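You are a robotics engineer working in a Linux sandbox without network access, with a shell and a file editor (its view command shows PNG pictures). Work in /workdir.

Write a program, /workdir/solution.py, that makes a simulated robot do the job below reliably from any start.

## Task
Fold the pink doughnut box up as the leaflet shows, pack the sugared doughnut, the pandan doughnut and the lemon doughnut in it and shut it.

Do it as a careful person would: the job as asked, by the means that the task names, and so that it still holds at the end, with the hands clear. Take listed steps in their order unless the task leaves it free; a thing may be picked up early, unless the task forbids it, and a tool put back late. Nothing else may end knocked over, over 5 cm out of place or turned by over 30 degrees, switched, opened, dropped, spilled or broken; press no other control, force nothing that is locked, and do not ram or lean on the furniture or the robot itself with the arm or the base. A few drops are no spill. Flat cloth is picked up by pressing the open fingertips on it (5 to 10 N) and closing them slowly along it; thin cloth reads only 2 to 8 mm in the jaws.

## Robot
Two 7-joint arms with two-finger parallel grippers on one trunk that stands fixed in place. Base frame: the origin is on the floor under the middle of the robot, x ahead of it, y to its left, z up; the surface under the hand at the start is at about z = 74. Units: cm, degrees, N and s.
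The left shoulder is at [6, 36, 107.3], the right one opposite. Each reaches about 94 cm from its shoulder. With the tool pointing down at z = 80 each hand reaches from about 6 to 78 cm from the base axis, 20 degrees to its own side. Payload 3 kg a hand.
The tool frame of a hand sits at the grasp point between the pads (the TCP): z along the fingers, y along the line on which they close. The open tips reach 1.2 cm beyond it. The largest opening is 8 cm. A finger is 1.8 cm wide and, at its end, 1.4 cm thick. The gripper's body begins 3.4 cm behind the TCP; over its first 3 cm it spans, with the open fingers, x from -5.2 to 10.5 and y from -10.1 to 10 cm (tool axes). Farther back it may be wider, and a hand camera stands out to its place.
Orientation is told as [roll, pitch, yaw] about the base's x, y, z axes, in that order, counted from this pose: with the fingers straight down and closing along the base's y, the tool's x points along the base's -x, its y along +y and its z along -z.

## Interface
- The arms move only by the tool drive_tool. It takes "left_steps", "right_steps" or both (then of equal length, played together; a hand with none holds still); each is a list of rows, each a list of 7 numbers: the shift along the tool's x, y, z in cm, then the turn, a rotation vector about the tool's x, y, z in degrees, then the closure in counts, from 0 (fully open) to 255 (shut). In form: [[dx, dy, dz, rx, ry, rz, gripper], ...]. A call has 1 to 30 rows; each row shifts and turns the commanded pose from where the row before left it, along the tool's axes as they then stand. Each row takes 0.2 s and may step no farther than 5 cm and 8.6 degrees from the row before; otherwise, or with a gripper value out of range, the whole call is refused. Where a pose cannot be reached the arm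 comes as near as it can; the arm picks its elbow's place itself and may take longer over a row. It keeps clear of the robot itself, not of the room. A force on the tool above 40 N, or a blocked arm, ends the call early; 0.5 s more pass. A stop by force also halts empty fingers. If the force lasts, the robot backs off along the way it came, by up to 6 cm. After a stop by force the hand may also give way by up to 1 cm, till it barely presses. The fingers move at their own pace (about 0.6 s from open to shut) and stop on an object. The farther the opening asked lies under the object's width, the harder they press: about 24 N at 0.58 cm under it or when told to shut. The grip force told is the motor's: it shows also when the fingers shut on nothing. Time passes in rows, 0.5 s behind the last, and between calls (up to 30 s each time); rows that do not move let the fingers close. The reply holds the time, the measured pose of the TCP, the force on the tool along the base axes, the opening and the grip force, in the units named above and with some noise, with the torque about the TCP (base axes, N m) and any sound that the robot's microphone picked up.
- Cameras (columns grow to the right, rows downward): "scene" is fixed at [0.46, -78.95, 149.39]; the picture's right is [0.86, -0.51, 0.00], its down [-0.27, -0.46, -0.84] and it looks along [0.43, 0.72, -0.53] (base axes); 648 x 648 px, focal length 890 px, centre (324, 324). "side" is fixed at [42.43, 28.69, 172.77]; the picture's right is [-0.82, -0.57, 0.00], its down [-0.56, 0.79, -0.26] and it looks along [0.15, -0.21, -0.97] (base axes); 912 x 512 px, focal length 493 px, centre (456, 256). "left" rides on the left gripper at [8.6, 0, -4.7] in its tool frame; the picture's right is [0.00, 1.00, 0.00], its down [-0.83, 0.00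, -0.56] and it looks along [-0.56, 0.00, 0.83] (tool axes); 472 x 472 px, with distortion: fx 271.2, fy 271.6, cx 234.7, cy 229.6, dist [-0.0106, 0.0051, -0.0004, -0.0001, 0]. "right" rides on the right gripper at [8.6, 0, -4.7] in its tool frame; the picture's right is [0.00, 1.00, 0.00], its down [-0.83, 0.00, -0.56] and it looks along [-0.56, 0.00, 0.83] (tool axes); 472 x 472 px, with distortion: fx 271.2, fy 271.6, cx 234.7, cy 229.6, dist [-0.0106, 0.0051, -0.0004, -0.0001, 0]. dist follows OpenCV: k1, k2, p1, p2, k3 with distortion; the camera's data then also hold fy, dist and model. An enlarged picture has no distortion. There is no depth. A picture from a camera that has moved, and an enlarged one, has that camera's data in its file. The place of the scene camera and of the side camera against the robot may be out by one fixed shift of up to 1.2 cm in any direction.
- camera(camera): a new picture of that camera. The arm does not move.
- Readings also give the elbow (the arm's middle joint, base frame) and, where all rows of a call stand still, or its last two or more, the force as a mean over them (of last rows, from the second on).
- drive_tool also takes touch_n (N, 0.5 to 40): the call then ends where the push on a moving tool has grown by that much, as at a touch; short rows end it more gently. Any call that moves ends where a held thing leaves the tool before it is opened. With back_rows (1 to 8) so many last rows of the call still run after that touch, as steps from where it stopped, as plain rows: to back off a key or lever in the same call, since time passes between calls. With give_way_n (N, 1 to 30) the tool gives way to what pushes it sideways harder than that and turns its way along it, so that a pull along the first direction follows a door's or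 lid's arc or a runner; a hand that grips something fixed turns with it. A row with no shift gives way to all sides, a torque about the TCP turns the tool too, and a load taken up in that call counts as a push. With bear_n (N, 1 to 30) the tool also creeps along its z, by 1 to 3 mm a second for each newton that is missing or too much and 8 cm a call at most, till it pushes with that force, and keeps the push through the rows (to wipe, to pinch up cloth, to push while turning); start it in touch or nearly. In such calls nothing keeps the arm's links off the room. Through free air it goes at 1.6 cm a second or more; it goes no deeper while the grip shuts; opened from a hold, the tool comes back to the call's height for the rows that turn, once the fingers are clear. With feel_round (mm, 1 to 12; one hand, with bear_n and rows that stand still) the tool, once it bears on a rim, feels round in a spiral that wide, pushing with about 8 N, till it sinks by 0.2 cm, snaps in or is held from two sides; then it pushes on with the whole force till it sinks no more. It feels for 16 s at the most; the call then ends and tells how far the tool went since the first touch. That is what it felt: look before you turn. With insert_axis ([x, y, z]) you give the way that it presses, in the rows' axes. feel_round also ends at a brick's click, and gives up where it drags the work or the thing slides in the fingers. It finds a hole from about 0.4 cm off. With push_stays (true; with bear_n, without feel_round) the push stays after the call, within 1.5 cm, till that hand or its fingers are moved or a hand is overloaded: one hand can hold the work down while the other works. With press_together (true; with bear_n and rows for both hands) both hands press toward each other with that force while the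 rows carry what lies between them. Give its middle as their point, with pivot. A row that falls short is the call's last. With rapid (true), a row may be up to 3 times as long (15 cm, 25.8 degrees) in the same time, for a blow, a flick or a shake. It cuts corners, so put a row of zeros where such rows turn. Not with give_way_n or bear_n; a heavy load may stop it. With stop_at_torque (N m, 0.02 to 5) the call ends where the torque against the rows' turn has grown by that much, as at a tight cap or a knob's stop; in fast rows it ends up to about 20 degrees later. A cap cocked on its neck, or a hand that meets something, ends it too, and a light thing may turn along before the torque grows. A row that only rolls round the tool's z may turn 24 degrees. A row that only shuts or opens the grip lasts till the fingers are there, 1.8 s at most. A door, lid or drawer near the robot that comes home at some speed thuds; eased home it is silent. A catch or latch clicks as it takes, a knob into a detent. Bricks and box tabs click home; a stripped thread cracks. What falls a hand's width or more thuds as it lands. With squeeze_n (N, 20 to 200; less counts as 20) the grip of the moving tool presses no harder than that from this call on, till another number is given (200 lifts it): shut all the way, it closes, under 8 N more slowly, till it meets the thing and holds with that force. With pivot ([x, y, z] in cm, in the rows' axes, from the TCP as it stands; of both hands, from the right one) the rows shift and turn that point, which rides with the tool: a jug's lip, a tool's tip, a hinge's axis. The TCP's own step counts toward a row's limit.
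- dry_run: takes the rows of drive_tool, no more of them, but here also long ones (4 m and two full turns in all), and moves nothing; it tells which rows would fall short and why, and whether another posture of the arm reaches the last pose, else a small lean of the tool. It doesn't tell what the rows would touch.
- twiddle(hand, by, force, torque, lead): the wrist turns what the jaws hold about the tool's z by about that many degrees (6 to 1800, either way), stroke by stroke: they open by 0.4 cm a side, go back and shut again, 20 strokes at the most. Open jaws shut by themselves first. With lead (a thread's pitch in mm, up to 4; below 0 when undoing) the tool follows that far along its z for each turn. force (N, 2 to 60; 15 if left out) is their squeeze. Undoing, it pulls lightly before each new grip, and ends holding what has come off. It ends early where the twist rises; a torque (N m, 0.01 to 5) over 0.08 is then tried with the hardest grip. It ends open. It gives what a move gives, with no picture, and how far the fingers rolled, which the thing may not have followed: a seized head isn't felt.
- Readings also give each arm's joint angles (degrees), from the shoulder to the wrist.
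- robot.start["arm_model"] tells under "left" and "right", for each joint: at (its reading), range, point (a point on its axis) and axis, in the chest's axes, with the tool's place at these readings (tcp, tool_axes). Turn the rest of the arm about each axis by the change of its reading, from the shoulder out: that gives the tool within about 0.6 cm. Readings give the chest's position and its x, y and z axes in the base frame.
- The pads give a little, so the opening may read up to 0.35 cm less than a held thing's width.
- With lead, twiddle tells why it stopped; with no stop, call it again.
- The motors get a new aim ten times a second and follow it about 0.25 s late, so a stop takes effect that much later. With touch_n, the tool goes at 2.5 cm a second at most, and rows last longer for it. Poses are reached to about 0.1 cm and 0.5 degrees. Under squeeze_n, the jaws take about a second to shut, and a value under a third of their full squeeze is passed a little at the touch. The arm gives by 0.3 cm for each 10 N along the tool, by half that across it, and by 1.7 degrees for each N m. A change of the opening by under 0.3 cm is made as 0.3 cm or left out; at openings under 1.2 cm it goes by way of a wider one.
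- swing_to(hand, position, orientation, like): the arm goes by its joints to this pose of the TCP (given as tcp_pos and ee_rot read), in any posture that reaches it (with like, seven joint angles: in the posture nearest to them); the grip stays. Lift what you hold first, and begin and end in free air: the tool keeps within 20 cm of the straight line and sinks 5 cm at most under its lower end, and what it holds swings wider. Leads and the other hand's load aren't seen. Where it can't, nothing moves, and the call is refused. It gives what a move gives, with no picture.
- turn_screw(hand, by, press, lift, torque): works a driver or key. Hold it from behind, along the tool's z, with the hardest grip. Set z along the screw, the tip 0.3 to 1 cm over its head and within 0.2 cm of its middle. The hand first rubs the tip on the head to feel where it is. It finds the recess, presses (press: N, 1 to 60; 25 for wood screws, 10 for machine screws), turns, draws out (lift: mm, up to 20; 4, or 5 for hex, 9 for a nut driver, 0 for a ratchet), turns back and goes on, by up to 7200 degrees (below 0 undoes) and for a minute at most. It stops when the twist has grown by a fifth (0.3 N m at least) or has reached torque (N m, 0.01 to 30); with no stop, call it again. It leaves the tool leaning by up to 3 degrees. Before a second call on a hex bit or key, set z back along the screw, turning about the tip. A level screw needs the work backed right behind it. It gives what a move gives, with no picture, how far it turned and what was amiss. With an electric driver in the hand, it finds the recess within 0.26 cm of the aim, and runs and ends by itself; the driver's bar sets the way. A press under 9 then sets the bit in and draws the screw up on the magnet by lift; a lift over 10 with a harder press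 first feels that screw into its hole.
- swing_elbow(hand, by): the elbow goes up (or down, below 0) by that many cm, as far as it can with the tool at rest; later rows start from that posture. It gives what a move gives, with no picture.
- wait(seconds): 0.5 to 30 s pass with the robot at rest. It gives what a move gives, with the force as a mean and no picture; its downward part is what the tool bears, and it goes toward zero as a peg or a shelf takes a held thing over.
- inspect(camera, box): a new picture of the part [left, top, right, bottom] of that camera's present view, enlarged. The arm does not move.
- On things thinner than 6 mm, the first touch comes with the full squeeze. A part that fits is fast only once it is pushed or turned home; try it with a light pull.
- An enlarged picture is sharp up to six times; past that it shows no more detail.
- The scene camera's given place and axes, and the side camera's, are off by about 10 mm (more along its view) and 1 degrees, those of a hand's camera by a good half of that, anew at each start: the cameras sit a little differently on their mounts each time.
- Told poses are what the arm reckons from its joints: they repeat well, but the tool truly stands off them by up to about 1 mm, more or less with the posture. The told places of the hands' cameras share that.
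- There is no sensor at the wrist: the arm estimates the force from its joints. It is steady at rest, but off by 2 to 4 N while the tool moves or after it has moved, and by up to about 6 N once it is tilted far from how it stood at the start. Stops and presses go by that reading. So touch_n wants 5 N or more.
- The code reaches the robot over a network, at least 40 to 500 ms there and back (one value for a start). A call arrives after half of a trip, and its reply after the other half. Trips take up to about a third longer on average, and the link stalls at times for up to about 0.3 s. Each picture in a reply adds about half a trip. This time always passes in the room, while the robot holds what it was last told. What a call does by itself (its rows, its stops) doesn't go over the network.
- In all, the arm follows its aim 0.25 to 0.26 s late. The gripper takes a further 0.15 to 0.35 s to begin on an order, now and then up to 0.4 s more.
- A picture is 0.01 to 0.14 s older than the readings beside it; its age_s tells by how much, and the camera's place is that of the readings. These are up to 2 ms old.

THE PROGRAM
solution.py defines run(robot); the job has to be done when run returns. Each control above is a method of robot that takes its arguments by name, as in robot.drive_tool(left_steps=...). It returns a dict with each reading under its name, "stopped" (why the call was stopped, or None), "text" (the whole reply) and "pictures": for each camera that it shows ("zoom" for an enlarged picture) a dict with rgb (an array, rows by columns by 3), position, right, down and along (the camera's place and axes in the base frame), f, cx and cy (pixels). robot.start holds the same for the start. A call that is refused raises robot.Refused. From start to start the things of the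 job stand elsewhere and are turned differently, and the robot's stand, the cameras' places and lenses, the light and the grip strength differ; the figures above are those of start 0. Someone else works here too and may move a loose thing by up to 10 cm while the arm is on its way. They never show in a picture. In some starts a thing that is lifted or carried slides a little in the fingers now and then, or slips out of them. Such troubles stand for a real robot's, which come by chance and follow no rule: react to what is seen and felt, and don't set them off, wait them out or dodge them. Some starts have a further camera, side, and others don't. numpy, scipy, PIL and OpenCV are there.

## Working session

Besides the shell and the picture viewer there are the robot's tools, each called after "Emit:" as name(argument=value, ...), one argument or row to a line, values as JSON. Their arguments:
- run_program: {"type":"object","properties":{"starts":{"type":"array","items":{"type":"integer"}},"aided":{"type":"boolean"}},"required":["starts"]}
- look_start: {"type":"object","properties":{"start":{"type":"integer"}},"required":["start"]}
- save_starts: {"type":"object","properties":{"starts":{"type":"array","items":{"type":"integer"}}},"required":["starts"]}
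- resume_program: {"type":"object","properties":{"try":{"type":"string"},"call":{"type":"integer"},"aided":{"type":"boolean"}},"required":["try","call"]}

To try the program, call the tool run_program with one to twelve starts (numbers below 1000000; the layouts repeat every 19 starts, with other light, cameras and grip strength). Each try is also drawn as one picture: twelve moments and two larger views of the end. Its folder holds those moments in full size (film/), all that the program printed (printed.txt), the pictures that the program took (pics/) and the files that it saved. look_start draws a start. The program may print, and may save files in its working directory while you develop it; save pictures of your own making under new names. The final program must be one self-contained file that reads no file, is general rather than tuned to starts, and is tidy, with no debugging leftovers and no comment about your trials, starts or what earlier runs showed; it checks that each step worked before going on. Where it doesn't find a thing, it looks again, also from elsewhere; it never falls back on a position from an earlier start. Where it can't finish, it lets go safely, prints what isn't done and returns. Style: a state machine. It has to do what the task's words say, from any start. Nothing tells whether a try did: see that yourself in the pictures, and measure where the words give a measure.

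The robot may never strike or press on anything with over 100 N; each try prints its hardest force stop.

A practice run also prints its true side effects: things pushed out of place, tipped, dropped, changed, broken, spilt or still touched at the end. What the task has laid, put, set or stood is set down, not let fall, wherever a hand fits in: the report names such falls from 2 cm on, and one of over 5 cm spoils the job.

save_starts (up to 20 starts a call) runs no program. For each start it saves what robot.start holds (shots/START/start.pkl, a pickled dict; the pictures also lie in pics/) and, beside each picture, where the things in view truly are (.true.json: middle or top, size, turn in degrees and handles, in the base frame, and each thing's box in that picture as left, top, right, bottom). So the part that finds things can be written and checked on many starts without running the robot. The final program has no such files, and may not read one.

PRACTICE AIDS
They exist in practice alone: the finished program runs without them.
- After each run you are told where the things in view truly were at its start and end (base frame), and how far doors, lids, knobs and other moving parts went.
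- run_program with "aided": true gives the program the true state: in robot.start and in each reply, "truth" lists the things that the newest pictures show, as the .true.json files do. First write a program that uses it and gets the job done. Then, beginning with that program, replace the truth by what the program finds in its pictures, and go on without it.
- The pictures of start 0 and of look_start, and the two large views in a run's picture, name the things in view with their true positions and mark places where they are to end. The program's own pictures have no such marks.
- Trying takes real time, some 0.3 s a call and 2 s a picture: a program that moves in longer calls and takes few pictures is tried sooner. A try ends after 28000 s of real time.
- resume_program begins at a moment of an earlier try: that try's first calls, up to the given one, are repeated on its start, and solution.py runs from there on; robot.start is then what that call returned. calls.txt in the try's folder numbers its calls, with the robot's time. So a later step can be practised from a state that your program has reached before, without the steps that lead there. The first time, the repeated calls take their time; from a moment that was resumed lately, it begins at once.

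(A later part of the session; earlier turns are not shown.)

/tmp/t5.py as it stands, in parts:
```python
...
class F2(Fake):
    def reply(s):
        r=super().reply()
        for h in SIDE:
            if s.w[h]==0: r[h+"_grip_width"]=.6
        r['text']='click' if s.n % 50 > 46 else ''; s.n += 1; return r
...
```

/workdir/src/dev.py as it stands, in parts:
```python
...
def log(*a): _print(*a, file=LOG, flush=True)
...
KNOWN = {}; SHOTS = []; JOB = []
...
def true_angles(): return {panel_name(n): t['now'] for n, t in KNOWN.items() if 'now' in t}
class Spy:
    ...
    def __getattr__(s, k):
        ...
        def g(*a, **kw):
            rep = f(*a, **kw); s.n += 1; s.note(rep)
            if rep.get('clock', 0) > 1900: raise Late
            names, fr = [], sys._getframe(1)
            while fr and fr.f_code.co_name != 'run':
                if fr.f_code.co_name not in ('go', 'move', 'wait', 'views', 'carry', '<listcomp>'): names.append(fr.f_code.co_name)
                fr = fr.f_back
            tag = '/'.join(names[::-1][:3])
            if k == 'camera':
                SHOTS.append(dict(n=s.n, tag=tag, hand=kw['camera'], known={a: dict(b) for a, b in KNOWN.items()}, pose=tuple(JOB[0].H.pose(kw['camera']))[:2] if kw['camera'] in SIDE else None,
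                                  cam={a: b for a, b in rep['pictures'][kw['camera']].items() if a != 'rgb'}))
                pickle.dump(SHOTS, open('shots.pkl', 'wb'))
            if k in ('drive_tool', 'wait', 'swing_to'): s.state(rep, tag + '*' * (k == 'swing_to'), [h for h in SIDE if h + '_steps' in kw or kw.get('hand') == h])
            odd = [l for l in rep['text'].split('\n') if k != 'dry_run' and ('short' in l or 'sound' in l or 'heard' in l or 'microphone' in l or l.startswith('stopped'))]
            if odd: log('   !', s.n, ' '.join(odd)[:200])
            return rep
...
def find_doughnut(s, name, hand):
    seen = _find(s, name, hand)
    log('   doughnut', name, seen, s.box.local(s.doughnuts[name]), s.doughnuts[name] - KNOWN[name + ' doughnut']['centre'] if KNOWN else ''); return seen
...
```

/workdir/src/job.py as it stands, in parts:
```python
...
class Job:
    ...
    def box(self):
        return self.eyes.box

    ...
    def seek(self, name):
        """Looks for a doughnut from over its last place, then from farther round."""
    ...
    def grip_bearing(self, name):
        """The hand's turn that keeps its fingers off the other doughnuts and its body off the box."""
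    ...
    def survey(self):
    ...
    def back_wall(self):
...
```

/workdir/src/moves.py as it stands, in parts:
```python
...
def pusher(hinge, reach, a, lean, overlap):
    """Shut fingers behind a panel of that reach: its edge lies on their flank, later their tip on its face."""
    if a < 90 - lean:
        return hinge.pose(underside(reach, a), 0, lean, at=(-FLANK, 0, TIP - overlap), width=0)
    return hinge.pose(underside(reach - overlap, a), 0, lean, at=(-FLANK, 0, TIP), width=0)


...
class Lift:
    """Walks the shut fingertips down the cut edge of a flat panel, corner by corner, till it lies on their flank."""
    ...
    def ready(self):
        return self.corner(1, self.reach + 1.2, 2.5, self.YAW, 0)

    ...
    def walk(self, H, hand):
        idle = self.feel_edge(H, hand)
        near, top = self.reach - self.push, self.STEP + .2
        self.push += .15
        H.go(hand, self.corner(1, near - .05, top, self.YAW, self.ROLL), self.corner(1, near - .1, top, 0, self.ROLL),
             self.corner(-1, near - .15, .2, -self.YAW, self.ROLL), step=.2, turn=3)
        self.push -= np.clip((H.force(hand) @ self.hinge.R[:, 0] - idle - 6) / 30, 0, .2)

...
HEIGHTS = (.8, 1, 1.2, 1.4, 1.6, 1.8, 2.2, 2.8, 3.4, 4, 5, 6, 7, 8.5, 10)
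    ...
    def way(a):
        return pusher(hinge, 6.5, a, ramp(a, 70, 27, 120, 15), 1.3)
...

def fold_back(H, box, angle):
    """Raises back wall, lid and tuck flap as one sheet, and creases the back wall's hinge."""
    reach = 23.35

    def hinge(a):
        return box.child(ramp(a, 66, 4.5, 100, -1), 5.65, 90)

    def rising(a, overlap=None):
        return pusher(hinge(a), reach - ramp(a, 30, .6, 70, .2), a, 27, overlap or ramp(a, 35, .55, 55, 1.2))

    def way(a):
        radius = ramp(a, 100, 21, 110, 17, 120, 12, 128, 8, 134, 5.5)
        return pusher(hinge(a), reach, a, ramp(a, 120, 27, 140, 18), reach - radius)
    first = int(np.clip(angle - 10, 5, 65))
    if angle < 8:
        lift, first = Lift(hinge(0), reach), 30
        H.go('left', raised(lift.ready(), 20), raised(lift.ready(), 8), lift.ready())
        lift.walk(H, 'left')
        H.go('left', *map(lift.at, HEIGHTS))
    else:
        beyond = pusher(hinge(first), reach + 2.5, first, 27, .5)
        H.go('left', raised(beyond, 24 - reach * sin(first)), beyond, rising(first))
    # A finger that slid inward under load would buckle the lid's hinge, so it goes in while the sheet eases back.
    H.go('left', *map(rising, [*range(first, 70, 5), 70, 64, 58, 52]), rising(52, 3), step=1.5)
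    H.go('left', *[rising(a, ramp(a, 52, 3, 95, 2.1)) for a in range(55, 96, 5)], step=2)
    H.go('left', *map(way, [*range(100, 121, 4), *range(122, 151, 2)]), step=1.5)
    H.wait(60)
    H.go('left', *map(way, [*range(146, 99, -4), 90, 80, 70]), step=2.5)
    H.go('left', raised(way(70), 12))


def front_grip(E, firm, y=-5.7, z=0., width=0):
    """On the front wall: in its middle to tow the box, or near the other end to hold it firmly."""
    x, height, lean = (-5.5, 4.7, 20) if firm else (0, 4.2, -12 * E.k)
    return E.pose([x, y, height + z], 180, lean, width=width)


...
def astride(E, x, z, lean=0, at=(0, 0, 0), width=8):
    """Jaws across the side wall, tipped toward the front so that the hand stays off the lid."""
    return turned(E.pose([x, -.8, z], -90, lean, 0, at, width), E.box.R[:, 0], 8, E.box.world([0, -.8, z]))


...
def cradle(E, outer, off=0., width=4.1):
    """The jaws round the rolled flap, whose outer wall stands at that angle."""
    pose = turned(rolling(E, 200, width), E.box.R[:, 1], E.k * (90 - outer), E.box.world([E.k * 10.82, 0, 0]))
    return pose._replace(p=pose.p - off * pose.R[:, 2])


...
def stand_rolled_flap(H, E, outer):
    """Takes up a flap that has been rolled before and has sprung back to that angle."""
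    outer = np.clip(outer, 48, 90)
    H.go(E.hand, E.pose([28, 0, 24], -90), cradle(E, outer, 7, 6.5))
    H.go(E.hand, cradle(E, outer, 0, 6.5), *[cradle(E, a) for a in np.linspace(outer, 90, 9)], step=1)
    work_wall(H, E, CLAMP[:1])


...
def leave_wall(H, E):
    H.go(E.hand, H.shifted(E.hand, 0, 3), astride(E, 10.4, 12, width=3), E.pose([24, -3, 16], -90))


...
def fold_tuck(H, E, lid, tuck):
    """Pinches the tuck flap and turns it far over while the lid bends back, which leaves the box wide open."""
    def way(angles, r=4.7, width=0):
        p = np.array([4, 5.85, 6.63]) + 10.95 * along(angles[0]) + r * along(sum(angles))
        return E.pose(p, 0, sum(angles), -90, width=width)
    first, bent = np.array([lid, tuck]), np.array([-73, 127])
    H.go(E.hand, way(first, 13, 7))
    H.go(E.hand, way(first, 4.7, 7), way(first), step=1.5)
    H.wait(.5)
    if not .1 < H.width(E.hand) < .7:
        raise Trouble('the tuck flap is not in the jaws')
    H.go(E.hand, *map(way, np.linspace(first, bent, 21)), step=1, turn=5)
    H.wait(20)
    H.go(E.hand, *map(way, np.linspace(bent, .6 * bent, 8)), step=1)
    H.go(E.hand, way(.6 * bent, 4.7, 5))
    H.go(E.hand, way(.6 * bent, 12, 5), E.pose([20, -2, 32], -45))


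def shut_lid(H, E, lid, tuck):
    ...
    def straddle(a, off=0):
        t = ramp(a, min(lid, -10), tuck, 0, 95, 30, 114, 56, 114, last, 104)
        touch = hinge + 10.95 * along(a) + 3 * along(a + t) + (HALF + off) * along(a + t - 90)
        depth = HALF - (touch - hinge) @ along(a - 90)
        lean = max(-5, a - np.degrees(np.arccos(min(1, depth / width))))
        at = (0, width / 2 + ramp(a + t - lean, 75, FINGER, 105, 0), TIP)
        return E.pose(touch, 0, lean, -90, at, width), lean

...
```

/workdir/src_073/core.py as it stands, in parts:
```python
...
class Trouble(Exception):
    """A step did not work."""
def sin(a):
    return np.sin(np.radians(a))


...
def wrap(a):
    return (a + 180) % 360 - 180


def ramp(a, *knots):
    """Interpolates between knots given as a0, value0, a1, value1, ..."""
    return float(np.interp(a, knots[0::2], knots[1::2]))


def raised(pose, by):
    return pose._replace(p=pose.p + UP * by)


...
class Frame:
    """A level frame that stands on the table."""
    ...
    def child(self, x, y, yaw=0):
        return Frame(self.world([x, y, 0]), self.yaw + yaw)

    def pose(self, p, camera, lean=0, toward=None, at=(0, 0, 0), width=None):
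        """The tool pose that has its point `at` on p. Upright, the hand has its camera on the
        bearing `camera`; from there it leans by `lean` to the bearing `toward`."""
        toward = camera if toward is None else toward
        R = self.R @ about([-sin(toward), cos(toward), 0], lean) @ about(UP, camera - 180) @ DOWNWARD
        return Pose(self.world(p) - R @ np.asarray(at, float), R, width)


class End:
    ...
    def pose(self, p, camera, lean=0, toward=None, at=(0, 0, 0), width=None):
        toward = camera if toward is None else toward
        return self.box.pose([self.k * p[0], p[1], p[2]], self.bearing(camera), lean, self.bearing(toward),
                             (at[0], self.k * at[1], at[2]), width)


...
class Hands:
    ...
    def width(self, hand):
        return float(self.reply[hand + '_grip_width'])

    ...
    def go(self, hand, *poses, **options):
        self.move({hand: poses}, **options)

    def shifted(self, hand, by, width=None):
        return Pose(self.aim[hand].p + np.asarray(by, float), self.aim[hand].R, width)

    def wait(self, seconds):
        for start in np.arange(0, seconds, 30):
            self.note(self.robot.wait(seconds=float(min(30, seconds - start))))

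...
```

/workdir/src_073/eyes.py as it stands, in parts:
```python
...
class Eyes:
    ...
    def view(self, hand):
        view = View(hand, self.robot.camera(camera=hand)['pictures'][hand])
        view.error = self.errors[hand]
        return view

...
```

```bash
cd /workdir; cp -r src src_078; python3 - <<'E'
import re
p='src/moves.py'; s=open(p).read()
a=s.index('def fold_back('); b=s.index('def front_grip(')
s=s[:a]+'''def fold_back(H, box, angle):
    """Raises back wall, lid and tuck flap as one sheet, and creases the back wall's hinge. A finger that slid
    inward under load would buckle the lid's hinge, so the sheet is let go before each hold nearer to its foot."""
    reach, outer, middle = 23.35, box.child(4.5, 5.65, 90), box.child(0, 5.65, 90)

    def swing(poses, seconds):
        H.go('left', *poses, step=2)
        H.wait(seconds)
        H.go('left', *poses[::-1], step=2.5)
    if angle < 8:
        lift = Lift(outer, reach)
        H.go('left', raised(lift.ready(), 20), raised(lift.ready(), 8), lift.ready())
        lift.walk(H, 'left')
        H.go('left', *map(lift.at, HEIGHTS))
        swing([pusher(outer, reach - lift.push, a, 27, .6) for a in range(30, 76, 5)], 10)
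        angle = 22
    if angle < 66:
        first = int(max(8, angle - 10))
        beyond = pusher(middle, reach + 3, first, 27, .6)
        H.go('left', raised(beyond, max(0, 14 - reach * sin(first))), beyond)
        swing([pusher(middle, reach - .2, a, 27, 2.6) for a in [*range(first, 140, 6), 140]], 15)

    def foot(a, radius=5.5):
        return pusher(middle, reach, a, ramp(a, 60, 36, 90, 27, 120, 27, 140, 18), reach - radius)
    H.go('left', foot(56, 22), foot(56))
    swing([foot(a) for a in [*range(60, 130, 5), *range(130, 151, 2)]], 60)
    H.go('left', foot(56, 22), raised(foot(56, 22), 12))


'''+s[b:]
s=s.replace('''    x, height, lean = (-5.5, 4.7, 20) if firm else (0, 4.2, -12 * E.k)''','''    x, height, lean = (-5.5 - .4 * z, 4.7, 20) if firm else (0, 4.2, -12 * E.k)''')
s=s.replace('''H.go(E.hand, H.shifted(E.hand, 0, 3), astride(E, 10.4, 12, width=3), E.pose([24, -3, 16], -90))''','''H.go(E.hand, H.shifted(E.hand, 0, 3), astride(E, 10.4, 8.6, width=3), astride(E, 17, 9), E.pose([24, -3, 16], -90))''')
s=s.replace('''    H.go(E.hand, E.pose([28, 0, 24], -90), cradle(E, outer, 7, 6.5))
''','''    over = cradle(E, outer, ramp(outer, 60, 7, 85, 2.2), 6.5)
    H.go(E.hand, E.pose([28, 0, 24], -90), over._replace(p=over.p + E.k * 8 * E.box.R[:, 0]), over)
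''')
s=s.replace("t = ramp(a, min(lid, -10), tuck, 0, 95, 30, 114, 56, 114, last, 104)","t = ramp(a, min(lid, -10), tuck, 0, 95, 30, 114, 50, 121, 60, 119, last, 104)")
s=s.replace('''    H.go(E.hand, *map(way, np.linspace(bent, .6 * bent, 8)), step=1)
    H.go(E.hand, way(.6 * bent, 4.7, 5))''','''    H.go(E.hand, *map(way, np.linspace(bent, .6 * bent, 8)), step=1)
    if H.width(E.hand) < .1:
        raise Trouble('the tuck flap has slipped out of the jaws')
    H.go(E.hand, way(.6 * bent, 4.7, 5))''')
open(p,'w').write(s)
E
cat > src/exp.py <<'E'


def show(tag):
    A = true_angles()
    log('      ', tag, ' '.join(f'{n}={A.get(n, -99):.0f}' for n in ('back', 'lid', 'tuck')))
def probe(job, name, widths):
    H, eyes = job.H, job.eyes
    job.seek(name)
    over = lambda h: Frame(eyes.doughnuts[name], bearing).pose([0, 0, h], -90, 0)
    bearing = job.grip_bearing(name)
    for h in (12, 6):
        H.go('right', over(h)); eyes.find_doughnut(name, 'right')
    H.go('right', over(4), over(.8), step=2)
    def read(tag):
        out = [(H.width('right'), H.reply['right_grip_force'])]
        for _ in range(4):
            H.wait(.5); out.append((H.width('right'), H.reply['right_grip_force']))
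        log('PROBE', name, tag, 'w', *[f'{w:.2f}' for w, f in out], 'f', *[f for w, f in out], 'yaw', KNOWN[name + ' doughnut'].get('yaw'), bearing)
    for w in widths:
        H.go('right', over(.8)._replace(width=5.9)); H.go('right', *[over(.8)._replace(width=w)] * 3); read(w)
    H.go('right', over(5), step=1.5); read('up'); eyes.view('right')
    H.go('right', over(1), step=1.5); H.go('right', *[over(1)._replace(width=6.5)] * 3); H.go('right', over(8))
def START(job):
    job.survey()
    n = int(round(job.box.yaw / 10))
    if abs(wrap(job.box.yaw + 45)) < 20:
        job.back_wall()
    probe(job, 'sugared', (5.45, 5.35, 5.25, 5.15, 5.05))
    probe(job, 'pandan', (5.35, 5.15, 4.95))
    probe(job, 'lemon', (5.25, 5.05, 4.85))
    return None,
E
sed -i "s/if k in ('drive_tool', 'wait', 'swing_to'): s.state/if k in ('drive_tool', 'wait', 'swing_to') and 'read' not in tag: s.state/" src/dev.py
./build.sh core.py eyes.py moves.py job.py dev.py exp.py; python3 /tmp/t5.py "range(19)" | cut -c1-260
```

```text
0 [51. 20.] to ['[35. 12.]', '[35. 13.]', '[37. 37.]', '[45. 20.]', '[46. 47.]'] | tuck/fold_tuck L:r50 SHORT2.5 j6m0 jump42
1 [51. 23.] to ['[33. 16.]', '[37. 41.]', '[39. 50.]', '[45. 23.]'] | tuck/fold_tuck L:r49 SHORT2.5 j6m0 jump34
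2 [51. 20.] to ['[33. 12.]', '[37. 25.]', '[37. 37.]', '[45. 20.]'] | tuck/fold_tuck L:r50 SHORT2.5 j6m0 jump42
3 [51. 20.] to ['[34. 12.]', '[37. 37.]', '[41. 36.]', '[45. 20.]'] | tuck/fold_tuck L:r50 SHORT2.5 j6m0 jump42
4 [49.5 20. ] to ['[33. 22.]', '[37. 41.]', '[37. 47.]', '[43. 47.]', '[44. 20.]', '[44. 26.]'] | tuck/fold_tuck L:r48 SHORT2.2 j6m0 jump36
5 [50. 20.] to ['[37. 18.]', '[37. 43.]', '[37. 47.]', '[44. 20.]', '[45. 26.]', '[45. 47.]'] | tuck/fold_tuck L:r49 SHORT2.0 j6m0 jump38
6 [50. 20.] to ['[37. 45.]', '[39. 20.]', '[44. 20.]', '[45. 28.]', '[45. 43.]', '[45. 49.]'] | tuck/fold_tuck L:r49 SHORT2.0 j6m0 jump38
7 [50. 22.] to ['[37. 50.]', '[38. 25.]', '[44. 22.]', '[45. 34.]', '[45. 55.]', '[48. 48.]'] | tuck/fold_tuck L:r48 SHORT2.8 j6m0 jump31
8 [51. 20.] to ['[37. 15.]', '[37. 40.]', '[42. 41.]', '[45. 20.]'] | tuck/fold_tuck L:r50 SHORT2.5 j6m0 jump42
9 [50. 20.] to ['[44. 20.]', '[45. 25.]', '[45. 46.]', '[46. 44.]', '[48. 19.]', '[53. 46.]'] | tuck/fold_tuck L:r49 SHORT2.0 j6m0 jump38
10 [50. 20.] to ['[38. 43.]', '[39. 18.]', '[44. 20.]', '[45. 25.]', '[45. 46.]', '[48. 47.]'] | tuck/fold_tuck L:r49 SHORT2.0 j6m0 jump38
11 [50. 26.] to ['[40. 53.]', '[42. 28.]', '[44. 26.]', '[45. 37.]', '[45. 58.]', '[50. 51.]'] | tuck/fold_tuck L:r48 SHORT3.0 j6m0
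12 [51. 23.] to ['[33. 20.]', '[37. 39.]', '[37. 45.]', '[45. 23.]'] | tuck/fold_tuck L:r49 SHORT2.5 j6m0 jump34
13 [51. 20.] to ['[33. 12.]', '[37. 37.]', '[37. 44.]', '[45. 20.]'] | tuck/fold_tuck L:r50 SHORT2.5 j6m0 jump42
14 [51. 23.] to ['[37. 12.]', '[37. 37.]', '[42. 35.]', '[45. 23.]'] | tuck/fold_tuck L:r49 SHORT2.5 j6m0 jump34
15 [51. 20.] to ['[37. 12.]', '[37. 37.]', '[42. 34.]', '[45. 20.]'] | tuck/fold_tuck L:r50 SHORT2.5 j6m0 jump42
16 [50. 20.] to ['[36. 24.]', '[37. 49.]', '[39. 48.]', '[44. 20.]', '[45. 26.]', '[45. 47.]'] | tuck/fold_tuck L:r49 SHORT2.0 j6m0 jump38
17 [51. 20.] to ['[37. 41.]', '[38. 16.]', '[39. 40.]', '[45. 20.]'] | tuck/fold_tuck L:r50 SHORT2.5 j6m0 jump42
18 [50. 20.] to ['[38. 47.]', '[39. 22.]', '[44. 20.]', '[45. 31.]', '[45. 45.]', '[45. 52.]'] | tuck/fold_tuck L:r49 SHORT2.0 j6m0 jump38
```

```bash
cd /workdir; python3 - <<'E'
p='src/moves.py'; s=open(p).read()
s=s.replace("raised(beyond, max(0, 14 - reach * sin(first)))","raised(beyond, 24 - reach * sin(first))")
s=s.replace("    H.go('left', foot(56, 22), foot(56))\n","    way = raised(foot(56, 22), 12), foot(56, 22), foot(56)\n    H.go('left', *way)\n")
s=s.replace("    H.go('left', foot(56, 22), raised(foot(56, 22), 12))\n","    H.go('left', *way[::-1])\n")
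open(p,'w').write(s)
E
./build.sh core.py eyes.py moves.py job.py dev.py exp.py
```

```text
(no output)
```

Emit:
run_program(
  starts=[155,151,166],
  aided=true,
)

```text
start 155: the program ran to its end; ended at 324 s after 164 calls; force stops 0; side effects: none; picture: runs/079_start155/film.png
truly, at the start (base frame, cm): pink doughnut box middle [46.8, 15.1, 74.1], turned -56.0 degrees; sugared doughnut middle [38.3, -23.2, 76.3], turned -63.0 degrees; pink doughnut box inside top [47.2, 15.3, 74.3], turned -56.0 degrees; pandan doughnut middle [46.1, -19.2, 76.3], turned -63.0 degrees; lemon doughnut middle [53.9, -15.2, 76.3], turned -63.0 degrees; pink doughnut box back wall middle [54.2, 20.1, 74.1], turned to -0.0 degrees (shut 90.0, open 0.0); pink doughnut box left back ear middle [46.8, 30.8, 74.1], turned to 0.0 degrees (shut 90.0, open 0.0); pink doughnut box left outer wall middle [38.9, 26.8, 74.1], turned to -0.0 degrees (shut 90.0, open 0.0); pink doughnut box lid middle [61.4, 25.0, 74.1], turned to -0.0 degrees (shut 90.0, open 0.0); pink doughnut box front wall middle [39.5, 10.1, 74.1], turned to 0.0 degrees (shut 90.0, open 0.0); pink doughnut box left wall top middle [36.9, 29.7, 74.1], turned to 0.0 degrees (shut 90.0, open 0.0); pink doughnut box left lid wing middle [54.7, 35.0, 74.1], turned to 0.0 degrees (shut 90.0, open 0.0); pink doughnut box left front ear middle [32.3, 20.9, 74.1], turned to -0.0 degrees (shut 90.0, open 0.0); pink doughnut box right back ear middle [61.4, 9.3, 74.1], turned to 0.0 degrees (shut 90.0, open 0.0); pink doughnut box left inner wall middle [34.9, 32.6, 74.1], turned to 0.0 degrees (shut 90.0, open 0.0); pink doughnut box right outer wall middle [54.8, 3.4, 74.1], turned to -0.0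 degrees (shut 90.0, open 0.0)
truly, at the end (base frame, cm): pink doughnut box middle [46.7, 14.9, 74.1], turned -55.0 degrees; sugared doughnut middle [38.2, -23.3, 76.3], turned -65.0 degrees; pink doughnut box inside top [47.0, 15.1, 74.3], turned -55.0 degrees; pandan doughnut middle [46.1, -19.4, 76.3], turned -65.0 degrees; lemon doughnut middle [53.8, -15.3, 76.3], turned -65.0 degrees; serving board middle [46.1, -19.2, 74.6], turned -63.0 degrees; pink doughnut box right inner wall middle [58.8, -2.5, 74.2], turned to 0.4 degrees (shut 90.0, open 0.0); pink doughnut box right front ear middle [46.9, -0.8, 74.2], turned to 0.1 degrees (shut 90.0, open 0.0); pink doughnut box right wall top middle [56.8, 0.4, 74.2], turned to -0.4 degrees (shut 90.0, open 0.0); pink doughnut box right outer wall middle [54.7, 3.3, 74.2], turned to 0.0 degrees (shut 90.0, open 0.0); pink doughnut box right lid wing middle [58.3, 8.2, 86.2], turned to 0.0 degrees (shut 90.0, open 0.0); pink doughnut box left lid wing middle [44.4, 28.1, 86.1], turned to 0.0 degrees (shut 90.0, open 0.0); pink doughnut box right back ear middle [59.2, 7.9, 77.2], turned to -11.7 degrees (shut 90.0, open 0.0); pink doughnut box tuck flap middle [51.0, 17.9, 94.5], turned to 1.4 degrees (shut 90.0, open 0.0); pink doughnut box front wall middle [39.4, 9.8, 74.2], turned to 0.0 degrees (shut 90.0, open 0.0); pink doughnut box lid middle [51.3, 18.1, 86.1], turned to 5.1 degrees (shut 90.0, open 0.0)
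truly, parts that move: pink doughnut box back wall turns from 90 (shut) to 0 (open) degrees: -0 at the start, -0 to 146.6 on the way, 87.5 at the end; pink doughnut box left back ear turns from 90 (shut) to 0 (open) degrees: 0 at the start, -25 to 0 on the way, -11.7 at the end; pink doughnut box left outer wall turns from 90 (shut) to 0 (open) degrees: -0 at the start, -0 to -0 on the way, 0 at the end; pink doughnut box lid turns from 90 (shut) to 0 (open) degrees: -0 at the start, -0 to 15.5 on the way, 5.1 at the end; pink doughnut box front wall turns from 90 (shut) to 0 (open) degrees: 0 at the start, 0 to 0 on the way, 0 at the end; pink doughnut box left wall top turns from 90 (shut) to 0 (open) degrees: 0 at the start, 0 to 0 on the way, 0 at the end; pink doughnut box left lid wing turns from 90 (shut) to 0 (open) degrees: 0 at the start, 0 to 0 on the way, 0 at the end; pink doughnut box left front ear turns from 90 (shut) to 0 (open) degrees: -0 at the start, -0 to 0.2 on the way, 0.2 at the end
The box is folded, packed and shut.

start 151: the program crashed; ended at 61 s after 36 calls; force stops 0; side effects: donut box right inner is still touched; picture: runs/079_start151/film.png
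truly, at the start (base frame, cm): pink doughnut box middle [50.6, 24.2, 74.1], turned -56.0 degrees; sugared doughnut middle [51.1, -20.0, 76.3], turned -26.0 degrees; pink doughnut box inside top [50.9, 24.4, 74.3], turned -56.0 degrees; pandan doughnut middle [54.9, -12.1, 76.3], turned -26.0 degrees; lemon doughnut middle [58.7, -4.2, 76.3], turned -26.0 degrees; serving board middle [54.9, -12.1, 74.6], turned -26.0 degrees; pink doughnut box front wall middle [43.2, 19.3, 74.1], turned to 0.0 degrees (shut 90.0, open 0.0); pink doughnut box back wall middle [58.0, 29.1, 74.1], turned to -0.0 degrees (shut 90.0, open 0.0); pink doughnut box left outer wall middle [42.8, 35.9, 74.1], turned to -0.0 degrees (shut 90.0, open 0.0); pink doughnut box right outer wall middle [58.5, 12.5, 74.1], turned to -0.0 degrees (shut 90.0, open 0.0); pink doughnut box left front ear middle [36.1, 30.1, 74.1], turned to -0.0 degrees (shut 90.0, open 0.0); pink doughnut box left back ear middle [50.7, 39.9, 74.1], turned to 0.0 degrees (shut 90.0, open 0.0); pink doughnut box right front ear middle [50.6, 8.5, 74.1], turned to -0.0 degrees (shut 90.0, open 0.0); pink doughnut box right back ear middle [65.1, 18.3, 74.1], turned to 0.0 degrees (shut 90.0, open 0.0); pink doughnut box left wall top middle [40.8, 38.9, 74.1], turned to 0.0 degrees (shut 90.0, open 0.0); pink doughnut box right wall top middle [60.4, 9.5, 74.1], turned to 0.0 degrees (shut 90.0, open 0.0)
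truly, at the end (base frame, cm): pink doughnut box middle [50.4, 24.0, 74.2], turned -55.0 degrees; sugared doughnut middle [51.1, -20.0, 76.3], turned -26.0 degrees; pink doughnut box inside top [50.7, 24.2, 74.3], turned -55.0 degrees; pandan doughnut middle [54.9, -12.1, 76.3], turned -26.0 degrees; lemon doughnut middle [58.7, -4.2, 76.3], turned -26.0 degrees; pink doughnut box right inner wall middle [62.5, 6.6, 74.1], turned to 0.6 degrees (shut 90.0, open 0.0); pink doughnut box right wall top middle [60.5, 9.5, 74.1], turned to -0.5 degrees (shut 90.0, open 0.0); pink doughnut box right outer wall middle [58.5, 12.4, 74.2], turned to -0.0 degrees (shut 90.0, open 0.0); pink doughnut box right back ear middle [64.8, 18.2, 75.3], turned to -0.0 degrees (shut 90.0, open 0.0); pink doughnut box right front ear middle [50.7, 8.3, 74.2], turned to 0.1 degrees (shut 90.0, open 0.0); pink doughnut box tuck flap middle [68.6, 36.7, 85.6], turned to 1.4 degrees (shut 90.0, open 0.0); pink doughnut box right lid wing middle [70.3, 23.2, 80.2], turned to -0.0 degrees (shut 90.0, open 0.0); serving board middle [54.9, -12.1, 74.6], turned -26.0 degrees; pink doughnut box back wall middle [57.5, 29.0, 75.4], turned to 22.4 degrees (shut 90.0, open 0.0); pink doughnut box front wall middle [43.1, 18.9, 74.2], turned to 0.0 degrees (shut 90.0, open 0.0); pink doughnut box lid middle [63.4, 33.1, 80.2], turned to 17.7 degrees (shut 90.0, open 0.0)
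truly, parts that move: pink doughnut box front wall turns from 90 (shut) to 0 (open) degrees: 0 at the start, 0 to 0 on the way, 0 at the end; pink doughnut box back wall turns from 90 (shut) to 0 (open) degrees: -0 at the start, -0 to 47.6 on the way, 22.4 at the end; pink doughnut box left outer wall turns from 90 (shut) to 0 (open) degrees: -0 at the start, -0 to -0 on the way, -0 at the end; pink doughnut box right outer wall turns from 90 (shut) to 0 (open) degrees: -0 at the start, -1.7 to -0 on the way, -0 at the end; pink doughnut box left front ear turns from 90 (shut) to 0 (open) degrees: -0 at the start, -0 to -0 on the way, -0 at the end; pink doughnut box left back ear turns from 90 (shut) to 0 (open) degrees: 0 at the start, 0 to 0 on the way, 0 at the end; pink doughnut box right front ear turns from 90 (shut) to 0 (open) degrees: -0 at the start, -0 to 0.1 on the way, 0.1 at the end; pink doughnut box right back ear turns from 90 (shut) to 0 (open) degrees: 0 at the start, 0 to 0 on the way, -0 at the end
Traceback (most recent call last):
  File "solution.py", line 1456, in run
    with suppress(Late): job.run(*START(job))
                                  ~~~~~^^^^^
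  File "solution.py", line 1485, in START
    job.back_wall()
    ~~~~~~~~~~~~~^^
  File "solution.py", line 1264, in back_wall
    fold_back(H, self.box, self.eyes.angles['back'])
    ~~~~~~~~~^^^^^^^^^^^^^^^^^^^^^^^^^^^^^^^^^^^^^^^
  File "solution.py", line 656, in fold_back
    H.go('left', raised(beyond, 24 - reach * sin(first)), beyond)
    ~~~~^^^^^^^^^^^^^^^^^^^^^^^^^^^^^^^^^^^^^^^^^^^^^^^^^^^^^^^^^
  File "solution.py", line 185, in go
    self.move({hand: poses}, **options)
    ~~~~~~~~~^^^^^^^^^^^^^^^^^^^^^^^^^^
  File "solution.py", line 160, in move
    raise Trouble(stopped or 'a pose is out of reach')
<run_path>.Trouble: a pose is out of reach

start 166: the program ran to its end; ended at 368 s after 167 calls; force stops 0; side effects: none; picture: runs/079_start166/film.png
truly, at the start (base frame, cm): pink doughnut box middle [47.8, 14.0, 74.1], turned -30.0 degrees; sugared doughnut middle [40.4, -28.7, 76.3], turned -26.0 degrees; pink doughnut box inside top [48.0, 14.4, 74.3], turned -30.0 degrees; pandan doughnut middle [44.3, -20.8, 76.3], turned -26.0 degrees; lemon doughnut middle [48.1, -12.9, 76.3], turned -26.0 degrees; pink doughnut box right back ear middle [63.4, 15.0, 74.1], turned to 0.0 degrees (shut 90.0, open 0.0); yellow t-shirt middle [77.0, -42.1, 77.6], its own corners (two of the hem, then the upper outer ends) [[85.0, -42.2, 74.2], [77.8, -43.2, 74.2], [72.3, -32.9, 74.1], [82.5, -50.5, 74.1]], the middle of its top edge [68.7, -40.8, 74.5], 19% lying open; pink doughnut box back wall middle [52.3, 21.7, 74.1], turned to -0.0 degrees (shut 90.0, open 0.0); pink doughnut box right lid wing middle [67.2, 23.1, 74.1], turned to 0.0 degrees (shut 90.0, open 0.0); pink doughnut box right outer wall middle [60.0, 6.9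, 74.1], turned to -0.0 degrees (shut 90.0, open 0.0); pink doughnut box right wall top middle [63.1, 5.1, 74.1], turned to 0.0 degrees (shut 90.0, open 0.0); pink doughnut box lid middle [56.7, 29.2, 74.1], turned to -0.0 degrees (shut 90.0, open 0.0); serving board middle [44.3, -20.8, 74.6], turned -26.0 degrees; pink doughnut box right inner wall middle [66.1, 3.3, 74.1], turned to 0.0 degrees (shut 90.0, open 0.0); pink doughnut box right front ear middle [54.6, -0.1, 74.1], turned to -0.0 degrees (shut 90.0, open 0.0); pink doughnut box front wall middle [43.3, 6.4, 74.1], turned to 0.0 degrees (shut 90.0, open 0.0)
truly, at the end (base frame, cm): pink doughnut box middle [47.7, 13.6, 74.1], turned -29.0 degrees; sugared doughnut middle [40.3, -28.7, 76.3], turned -33.0 degrees; pink doughnut box inside top [47.9, 14.0, 74.3], turned -29.0 degrees; pandan doughnut middle [44.2, -20.9, 76.3], turned -33.0 degrees; lemon doughnut middle [48.1, -13.0, 76.3], turned -28.0 degrees; serving board middle [44.3, -20.8, 74.6], turned -26.0 degrees; pink doughnut box right front ear middle [54.8, -0.4, 74.2], turned to 0.1 degrees (shut 90.0, open 0.0); pink doughnut box front wall middle [43.4, 5.9, 74.2], turned to 0.0 degrees (shut 90.0, open 0.0); pink doughnut box tuck flap middle [50.9, 19.2, 94.5], turned to 1.4 degrees (shut 90.0, open 0.0); pink doughnut box left lid wing middle [40.2, 25.0, 86.1], turned to 0.0 degrees (shut 90.0, open 0.0); pink doughnut box right outer wall middle [60.0, 6.7, 74.2], turned to 0.0 degrees (shut 90.0, open 0.0); pink doughnut box right wall top middle [63.1, 5.0, 74.2], turned to -0.2 degrees (shut 90.0, open 0.0); pink doughnut box right inner wall middle [66.2, 3.2, 74.2], turned to 0.2 degrees (shut 90.0, open 0.0); pink doughnut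 box lid middle [50.8, 19.0, 86.1], turned to 1.2 degrees (shut 90.0, open 0.0); pink doughnut box right lid wing middle [61.3, 13.1, 86.2], turned to 0.0 degrees (shut 90.0, open 0.0); pink doughnut box right back ear middle [62.1, 12.8, 77.2], turned to -11.8 degrees (shut 90.0, open 0.0)
truly, parts that move: pink doughnut box right back ear turns from 90 (shut) to 0 (open) degrees: 0 at the start, -25.1 to 0 on the way, -11.8 at the end; pink doughnut box back wall turns from 90 (shut) to 0 (open) degrees: -0 at the start, -0 to 146.6 on the way, 86.9 at the end; pink doughnut box right lid wing turns from 90 (shut) to 0 (open) degrees: 0 at the start, 0 to 0 on the way, 0 at the end; pink doughnut box right outer wall turns from 90 (shut) to 0 (open) degrees: -0 at the start, -2 to -0 on the way, 0 at the end; pink doughnut box right wall top turns from 90 (shut) to 0 (open) degrees: 0 at the start, -0.5 to 0.6 on the way, -0.2 at the end; pink doughnut box lid turns from 90 (shut) to 0 (open) degrees: -0 at the start, -0 to 13.5 on the way, 1.2 at the end; pink doughnut box right inner wall turns from 90 (shut) to 0 (open) degrees: 0 at the start, 0 to 1 on the way, 0.2 at the end; pink doughnut box right front ear turns from 90 (shut) to 0 (open) degrees: -0 at the start, -0 to 0.1 on the way, 0.1 at the end
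The box is folded, packed and shut.
```

```bash
cd /workdir; for s in 155 166 151; do echo == $s; grep -A1 -E "fold_back(/swing)? t|PROBE" runs/079_start$s/log.txt | grep -E "fold_back|PROBE|!" | grep -v walk | sed -E 's/^([0-9]+) [a-zA-Z_]+\/([a-z_]+\/)?/\1 /; s/\(the readings are.*//' | cut -c1-200; done
```

```text
== 155
20 fold_back t29 L(4.4,31.2,3.8)F(2,-2,-2)w0.0J(3,49,3,90,-4,41,-129) box(0.1,0.3,0.2)y-0 
21 fold_back t31 L(4.4,31.2,1.7)F(0,-3,0)w0.0J(3,51,3,90,-4,39,-129) box(0.1,0.3,0.2)y-0 
22 fold_back t32 L(4.4,31.2,1.2)F(-0,-4,1)w0.0J(3,52,3,89,-5,39,-129) box(0.1,0.3,0.2)y-0 
23 fold_back t33 L(4.4,31.2,1.3)F(0,-2,-3)w0.0J(3,52,3,89,-4,39,-129) box(0.1,0.3,0.2)y-0 
24 fold_back t35 L(4.3,30.7,1.3)F(1,-1,-3)w0.0J(3,51,4,90,-5,39,-129) box(0.1,0.3,0.2)y-0 
25 fold_back t36 L(4.4,30.3,1.2)F(1,1,-3)w0.0J(3,51,4,91,-5,38,-128) box(0.1,0.3,0.2)y-0 
26 fold_back t37 L(4.3,30.2,1.2)F(1,2,-3)w0.0J(3,50,4,91,-5,38,-128) box(0.1,0.3,0.2)y-0 
27 fold_back t38 L(4.3,30.2,1.3)F(-0,4,-4)w0.0J(3,50,4,92,-5,38,-128) box(0.1,0.3,0.2)y-0 
28 fold_back t39 L(4.3,30.1,1.3)F(-1,6,-4)w0.0J(3,50,3,92,-5,38,-128) box(0.1,0.3,0.2)y-0 
29 fold_back t42 L(4.7,30.1,1.8)F(-2,5,-1)w0.0J(8,53,0,84,-11,51,-138) box(0.1,0.1,0.1)y1 
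30 fold_back t45 L(4.5,27.6,10.4)F(2,3,-3)w0.0J(-6,51,13,75,6,76,-144) box(0.1,-0.0,0.2)y1 lid=14 tuck=5
31 fold_back t49 L(4.4,12.9,22.5)F(1,2,-5)w0.0J(-6,21,20,106,13,73,-138) box(0.1,-0.0,0.2)y1 back=63
32 fold_back t60  box(0.1,-0.0,0.2)y1 
33 fold_back t63 L(4.5,26.8,11.8)F(-1,1,-3)w0.0J(-6,48,13,77,7,77,-144) box(0.1,-0.0,0.2)y1 back=31 lid=4 tuck=1
34 fold_back t65 L(0.0,32.5,5.7)F(-1,-0,-4)w0.0J(-10,59,12,67,4,78,-149) box(0.2,0.1,0.2)y1 
35 fold_back t72 L(-0.0,6.0,21.3)F(0,2,-3)w0.0J(-7,10,22,124,18,66,-141) box(0.2,0.1,0.2)y1 back=85 lid=12
36 fold_back t76 L(0.0,-8.6,14.1)F(1,1,-3)w0.0J(1,6,29,143,29,48,-138) box(0.2,0.1,0.2)y1 back=132
37 fold_back t91  box(0.1,0.1,0.2)y1 
38 fold_back t97 L(0.1,28.5,3.2)F(1,1,-2)w0.0J(-9,54,13,80,5,69,-148) box(0.1,0.1,0.1)y1 back=76 lid=5
39 fold_back t100 L(-0.0,10.3,5.0)F(2,-0,-5)w0.0J(-7,36,18,113,16,60,-148) box(0.1,0.1,0.2)y1 
40 fold_back t106 L(0.0,2.6,4.5)F(-3,8,13)w0.0J(2,25,19,134,12,33,-137) box(0.1,-0.0,0.1)y1 back=142 LbackE=-9 RbackE=-9
41 fold_back t137  box(0.1,-0.0,0.1)y1 back=147 LbackE=-25 RbackE=-25
42 fold_back t167  box(0.1,-0.0,0.1)y1 
43 fold_back t173 L(-0.0,10.0,5.2)F(-0,-1,-3)w0.0J(-8,36,19,114,15,59,-147) box(0.1,-0.0,0.1)y1 back=88 LbackE=-12 RbackE=-12
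44 fold_back t176 L(0.1,19.5,30.7)F(-2,2,-4)w0.0J(-12,26,18,88,15,96,-142) box(0.1,-0.0,0.2)y1 
PROBE sugared 5.45 w 5.50 5.50 5.50 5.50 5.50 f 0.0 0.1 0.0 0.0 0.1 yaw -63.0 -90
PROBE sugared 5.35 w 5.40 5.40 5.40 5.40 5.40 f 0.0 0.0 0.1 0.1 0.1 yaw -63.0 -90
PROBE sugared 5.25 w 5.24 5.22 5.22 5.22 5.22 f 1.2 0.7 0.7 0.8 0.5 yaw -63.0 -90
PROBE sugared 5.15 w 5.19 5.17 5.18 5.19 5.20 f 1.4 1.0 0.6 1.2 1.7 yaw -63.0 -90
PROBE sugared 5.05 w 5.06 5.06 5.06 5.06 5.06 f 0.8 1.0 0.8 0.9 0.8 yaw -65.0 -90
PROBE sugared up w 5.06 5.06 5.06 5.06 5.06 f 0.6 0.7 0.9 1.2 1.0 yaw -65.0 -90
PROBE pandan 5.35 w 5.37 5.37 5.37 5.37 5.37 f 0.2 0.2 0.3 1.1 0.4 yaw -63.0 -90
PROBE pandan 5.15 w 5.25 5.20 5.14 5.14 5.16 f 0.3 1.3 0.8 1.4 1.3 yaw -65.0 -90
PROBE pandan 4.95 w 5.00 4.99 5.00 5.00 5.00 f 1.5 1.2 1.4 1.9 0.8 yaw -65.0 -90
PROBE pandan up w 4.99 4.99 4.99 4.99 4.99 f 1.2 0.8 0.8 1.2 1.1 yaw -65.0 -90
PROBE lemon 5.25 w 5.22 5.22 5.22 5.22 5.22 f 1.7 0.9 0.8 1.1 1.0 yaw -64.0 -90
PROBE lemon 5.05 w 5.10 5.10 5.13 5.10 5.10 f 1.3 1.2 1.7 0.8 0.8 yaw -64.0 -90
PROBE lemon 4.85 w 4.92 4.91 4.91 4.91 4.91 f 1.4 2.0 1.4 1.4 1.4 yaw -65.0 -90
PROBE lemon up w 4.91 4.91 4.91 4.91 4.91 f 1.1 1.6 1.5 1.1 1.2 yaw -65.0 -90
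== 166
21 fold_back t36 L(4.5,31.2,3.8)F(-0,0,-0)w0.0J(-2,38,-0,111,0,31,-115) box(-0.0,0.4,0.2)y1 
22 fold_back t38 L(4.5,31.2,1.7)F(0,1,1)w0.0J(-2,41,0,110,0,29,-115) box(-0.0,0.4,0.2)y1 
23 fold_back t40 L(4.5,31.2,1.2)F(0,2,2)w0.0J(-2,41,0,110,0,28,-115) box(-0.0,0.4,0.2)y1 
24 fold_back t41 L(4.5,31.1,1.3)F(0,2,0)w0.0J(-2,41,0,110,0,29,-115) box(0.1,0.4,0.2)y1 
25 fold_back t43 L(4.5,30.7,1.3)F(0,3,0)w0.0J(-2,41,0,111,0,28,-114) box(0.1,0.4,0.2)y1 
26 fold_back t44 L(4.5,30.4,1.2)F(-1,4,-0)w0.0J(-2,41,0,111,-0,28,-114) box(0.1,0.4,0.2)y1 
27 fold_back t45 L(4.5,30.3,1.2)F(-2,7,-0)w0.0J(-2,41,0,111,-0,28,-114) box(-0.0,0.4,0.2)y1 
28 fold_back t46 L(4.4,30.2,1.2)F(-3,7,0)w0.0J(-2,40,0,112,-0,28,-114) box(0.0,0.3,0.2)y1 
29 fold_back t48 L(4.3,30.2,1.2)F(-3,8,-0)w0.0J(-2,40,0,112,-0,28,-114) box(0.0,0.3,0.2)y1 
30 fold_back t50 L(4.8,30.1,1.7)F(-5,10,-1)w0.0J(1,43,-1,103,-8,44,-122) box(0.1,0.1,0.2)y1 
31 fold_back t54 L(4.6,27.6,10.5)F(-2,3,1)w0.0J(-18,35,15,103,15,59,-136) box(0.2,0.0,0.2)y2 back=16 lid=14 tuck=5
32 fold_back t58 L(4.5,12.9,22.6)F(0,2,1)w0.0J(-14,12,22,120,23,61,-126) box(0.2,0.0,0.2)y2 back=66 lid=11 Router=-2
33 fold_back t69  box(0.2,0.0,0.2)y2 
34 fold_back t72 L(4.6,26.7,11.9)F(-1,-1,2)w0.0J(-18,33,16,105,16,60,-135) box(0.2,0.0,0.2)y1 back=33 lid=1 Router=-0 tuck=1
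35 fold_back t75 L(0.2,32.4,5.7)F(-1,1,1)w0.0J(-22,40,12,103,15,57,-142) box(0.2,0.0,0.2)y1 
36 fold_back t82 L(-0.0,5.9,21.4)F(-0,2,-1)w0.0J(-13,3,26,134,30,56,-127) box(0.1,0.1,0.2)y1 back=88 lid=8
37 fold_back t86 L(-0.0,-8.7,14.1)F(-0,2,2)w0.0J(-2,10,34,141,38,36,-120) box(0.1,0.1,0.2)y1 back=134
38 fold_back t102  box(0.1,0.1,0.2)y1 
39 fold_back t107 L(0.1,28.5,3.2)F(-1,-0,1)w0.0J(-20,40,13,109,16,51,-142) box(0.1,0.1,0.2)y1 back=77 lid=1
40 fold_back t111 L(0.0,10.2,5.1)F(-2,0,2)w0.0J(-16,30,23,127,30,45,-141) box(0.1,0.1,0.2)y1 
41 fold_back t117 L(0.1,2.5,4.5)F(-4,8,16)w0.0J(0,25,21,138,23,24,-123) box(0.2,0.0,0.1)y2 back=142 LbackE=-10 RbackE=-10
42 fold_back t148  box(0.1,-0.1,0.1)y2 back=147 LbackE=-25 RbackE=-25
43 fold_back t178  box(0.1,-0.1,0.1)y2 
44 fold_back t184 L(0.1,9.9,5.3)F(0,1,2)w0.0J(-17,30,24,127,30,45,-140) box(0.1,-0.1,0.2)y2 back=87 LbackE=-12 RbackE=-12
45 fold_back t188 L(0.1,19.5,30.7)F(-1,1,1)w0.0J(-25,9,22,112,26,82,-133) box(0.1,-0.1,0.2)y2 
PROBE sugared 5.45 w 5.49 5.49 5.49 5.49 5.49 f 0.1 0.1 0.0 0.1 0.1 yaw -26.0 -90
PROBE sugared 5.35 w 5.39 5.39 5.39 5.39 5.39 f 0.1 0.1 0.0 0.1 0.0 yaw -26.0 -90
PROBE sugared 5.25 w 5.25 5.28 5.25 5.21 5.25 f 1.4 1.7 1.1 0.8 1.2 yaw -26.0 -90
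PROBE sugared 5.15 w 5.18 5.18 5.21 5.18 5.18 f 0.6 1.8 2.2 1.5 1.0 yaw -30.0 -90
PROBE sugared 5.05 w 5.08 5.08 5.08 5.08 5.08 f 1.4 0.7 1.5 0.7 1.3 yaw -33.0 -90
PROBE sugared up w 5.08 5.08 5.08 5.08 5.08 f 1.2 1.2 0.6 0.3 0.4 yaw -33.0 -90
PROBE pandan 5.35 w 5.35 5.35 5.35 5.35 5.35 f 0.0 0.2 0.7 0.7 0.2 yaw -27.0 -90
PROBE pandan 5.15 w 4.62 5.11 5.18 5.18 5.21 f 9.8 0.3 1.0 1.5 1.7 yaw -30.0 -90
PROBE pandan 4.95 w 5.00 5.00 5.00 4.97 4.97 f 2.4 2.2 2.1 1.8 1.8 yaw -32.0 -90
PROBE pandan up w 4.97 4.97 4.97 4.93 4.97 f 1.2 1.5 0.4 1.0 1.2 yaw -33.0 -90
PROBE lemon 5.25 w 5.08 5.08 5.08 5.08 5.08 f 1.1 1.6 1.5 0.9 1.2 yaw -27.0 -90
PROBE lemon 5.05 w 5.11 5.08 5.08 5.08 5.08 f 2.3 1.5 1.2 1.2 1.3 yaw -28.0 -90
PROBE lemon 4.85 w 4.93 4.93 4.93 4.93 4.93 f 1.9 0.8 1.1 1.5 1.7 yaw -28.0 -90
PROBE lemon up w 4.93 4.93 4.93 4.93 4.93 f 1.4 1.2 1.4 1.4 1.1 yaw -28.0 -90
== 151
21 fold_back t27 L(4.2,31.4,3.8)F(1,0,0)w0.0J(-7,55,7,78,-8,47,-136) box(0.1,0.0,0.2)y1 
22 fold_back t29 L(4.2,31.4,1.7)F(0,-1,3)w0.0J(-7,58,6,76,-8,46,-136) box(0.1,0.0,0.2)y1 
23 fold_back t30 L(4.2,31.5,1.2)F(-1,-1,4)w0.0J(-6,59,6,76,-8,46,-136) box(0.1,0.0,0.2)y1 
24 fold_back t31 L(4.2,31.4,1.3)F(0,0,-0)w0.0J(-6,58,6,76,-8,46,-136) box(0.0,0.1,0.2)y1 
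25 fold_back t33 L(4.2,31.0,1.3)F(-0,-0,-1)w0.0J(-6,58,7,78,-8,45,-135) box(0.0,0.1,0.2)y1 
26 fold_back t35 L(4.2,30.6,1.2)F(2,2,2)w0.0J(-6,57,7,79,-8,44,-135) box(0.0,0.1,0.2)y1 
27 fold_back t35 L(4.2,30.5,1.2)F(2,2,1)w0.0J(-6,57,7,79,-8,44,-135) box(0.0,0.1,0.2)y1 
28 fold_back t36 L(4.1,30.3,1.2)F(1,2,1)w0.0J(-6,57,7,80,-8,44,-135) box(0.0,0.1,0.2)y1 
29 fold_back t37 L(4.2,30.2,1.2)F(1,4,1)w0.0J(-6,56,7,80,-8,44,-135) box(0.1,0.0,0.2)y1 
30 fold_back t38 L(4.1,30.1,1.2)F(1,5,1)w0.0J(-6,56,7,80,-8,43,-135) box(0.1,0.0,0.2)y1 
31 fold_back t40 L(4.5,30.1,1.6)F(-0,6,1)w0.0J(-2,60,4,72,-16,56,-144) box(0.1,-0.0,0.2)y1 
32 fold_back t44 L(4.3,27.5,10.3)F(1,1,-2)w0.0J(-12,60,15,58,-0,85,-148) box(0.1,-0.4,0.2)y2 lid=14 tuck=5
33 fold_back t46 L(4.4,12.6,21.8)F(2,-1,0)w0.0J(-13,26,19,100,8,75,-144) box(0.1,-0.4,0.2)y2 back=48 lid=36
34 fold_back t57  box(0.1,-0.4,0.2)y2 
35 fold_back t60 L(4.4,26.6,11.5)F(-0,-3,0)w0.0J(-12,57,15,62,1,84,-148) box(0.1,-0.3,0.2)y2 lid=18 tuck=1
36 fold_back t61 L(0.3,31.4,23.3)F(-1,-3,-1)w0.0J(-12,65,14,29,-1,109,-150) box(0.1,-0.3,0.2)y2 back=22
   ! 36 left hand out of reach, approached as far as the arm can: row 4 (row 4: the arm is stretched; short by 1.7 cm and 0.0 degrees)
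```

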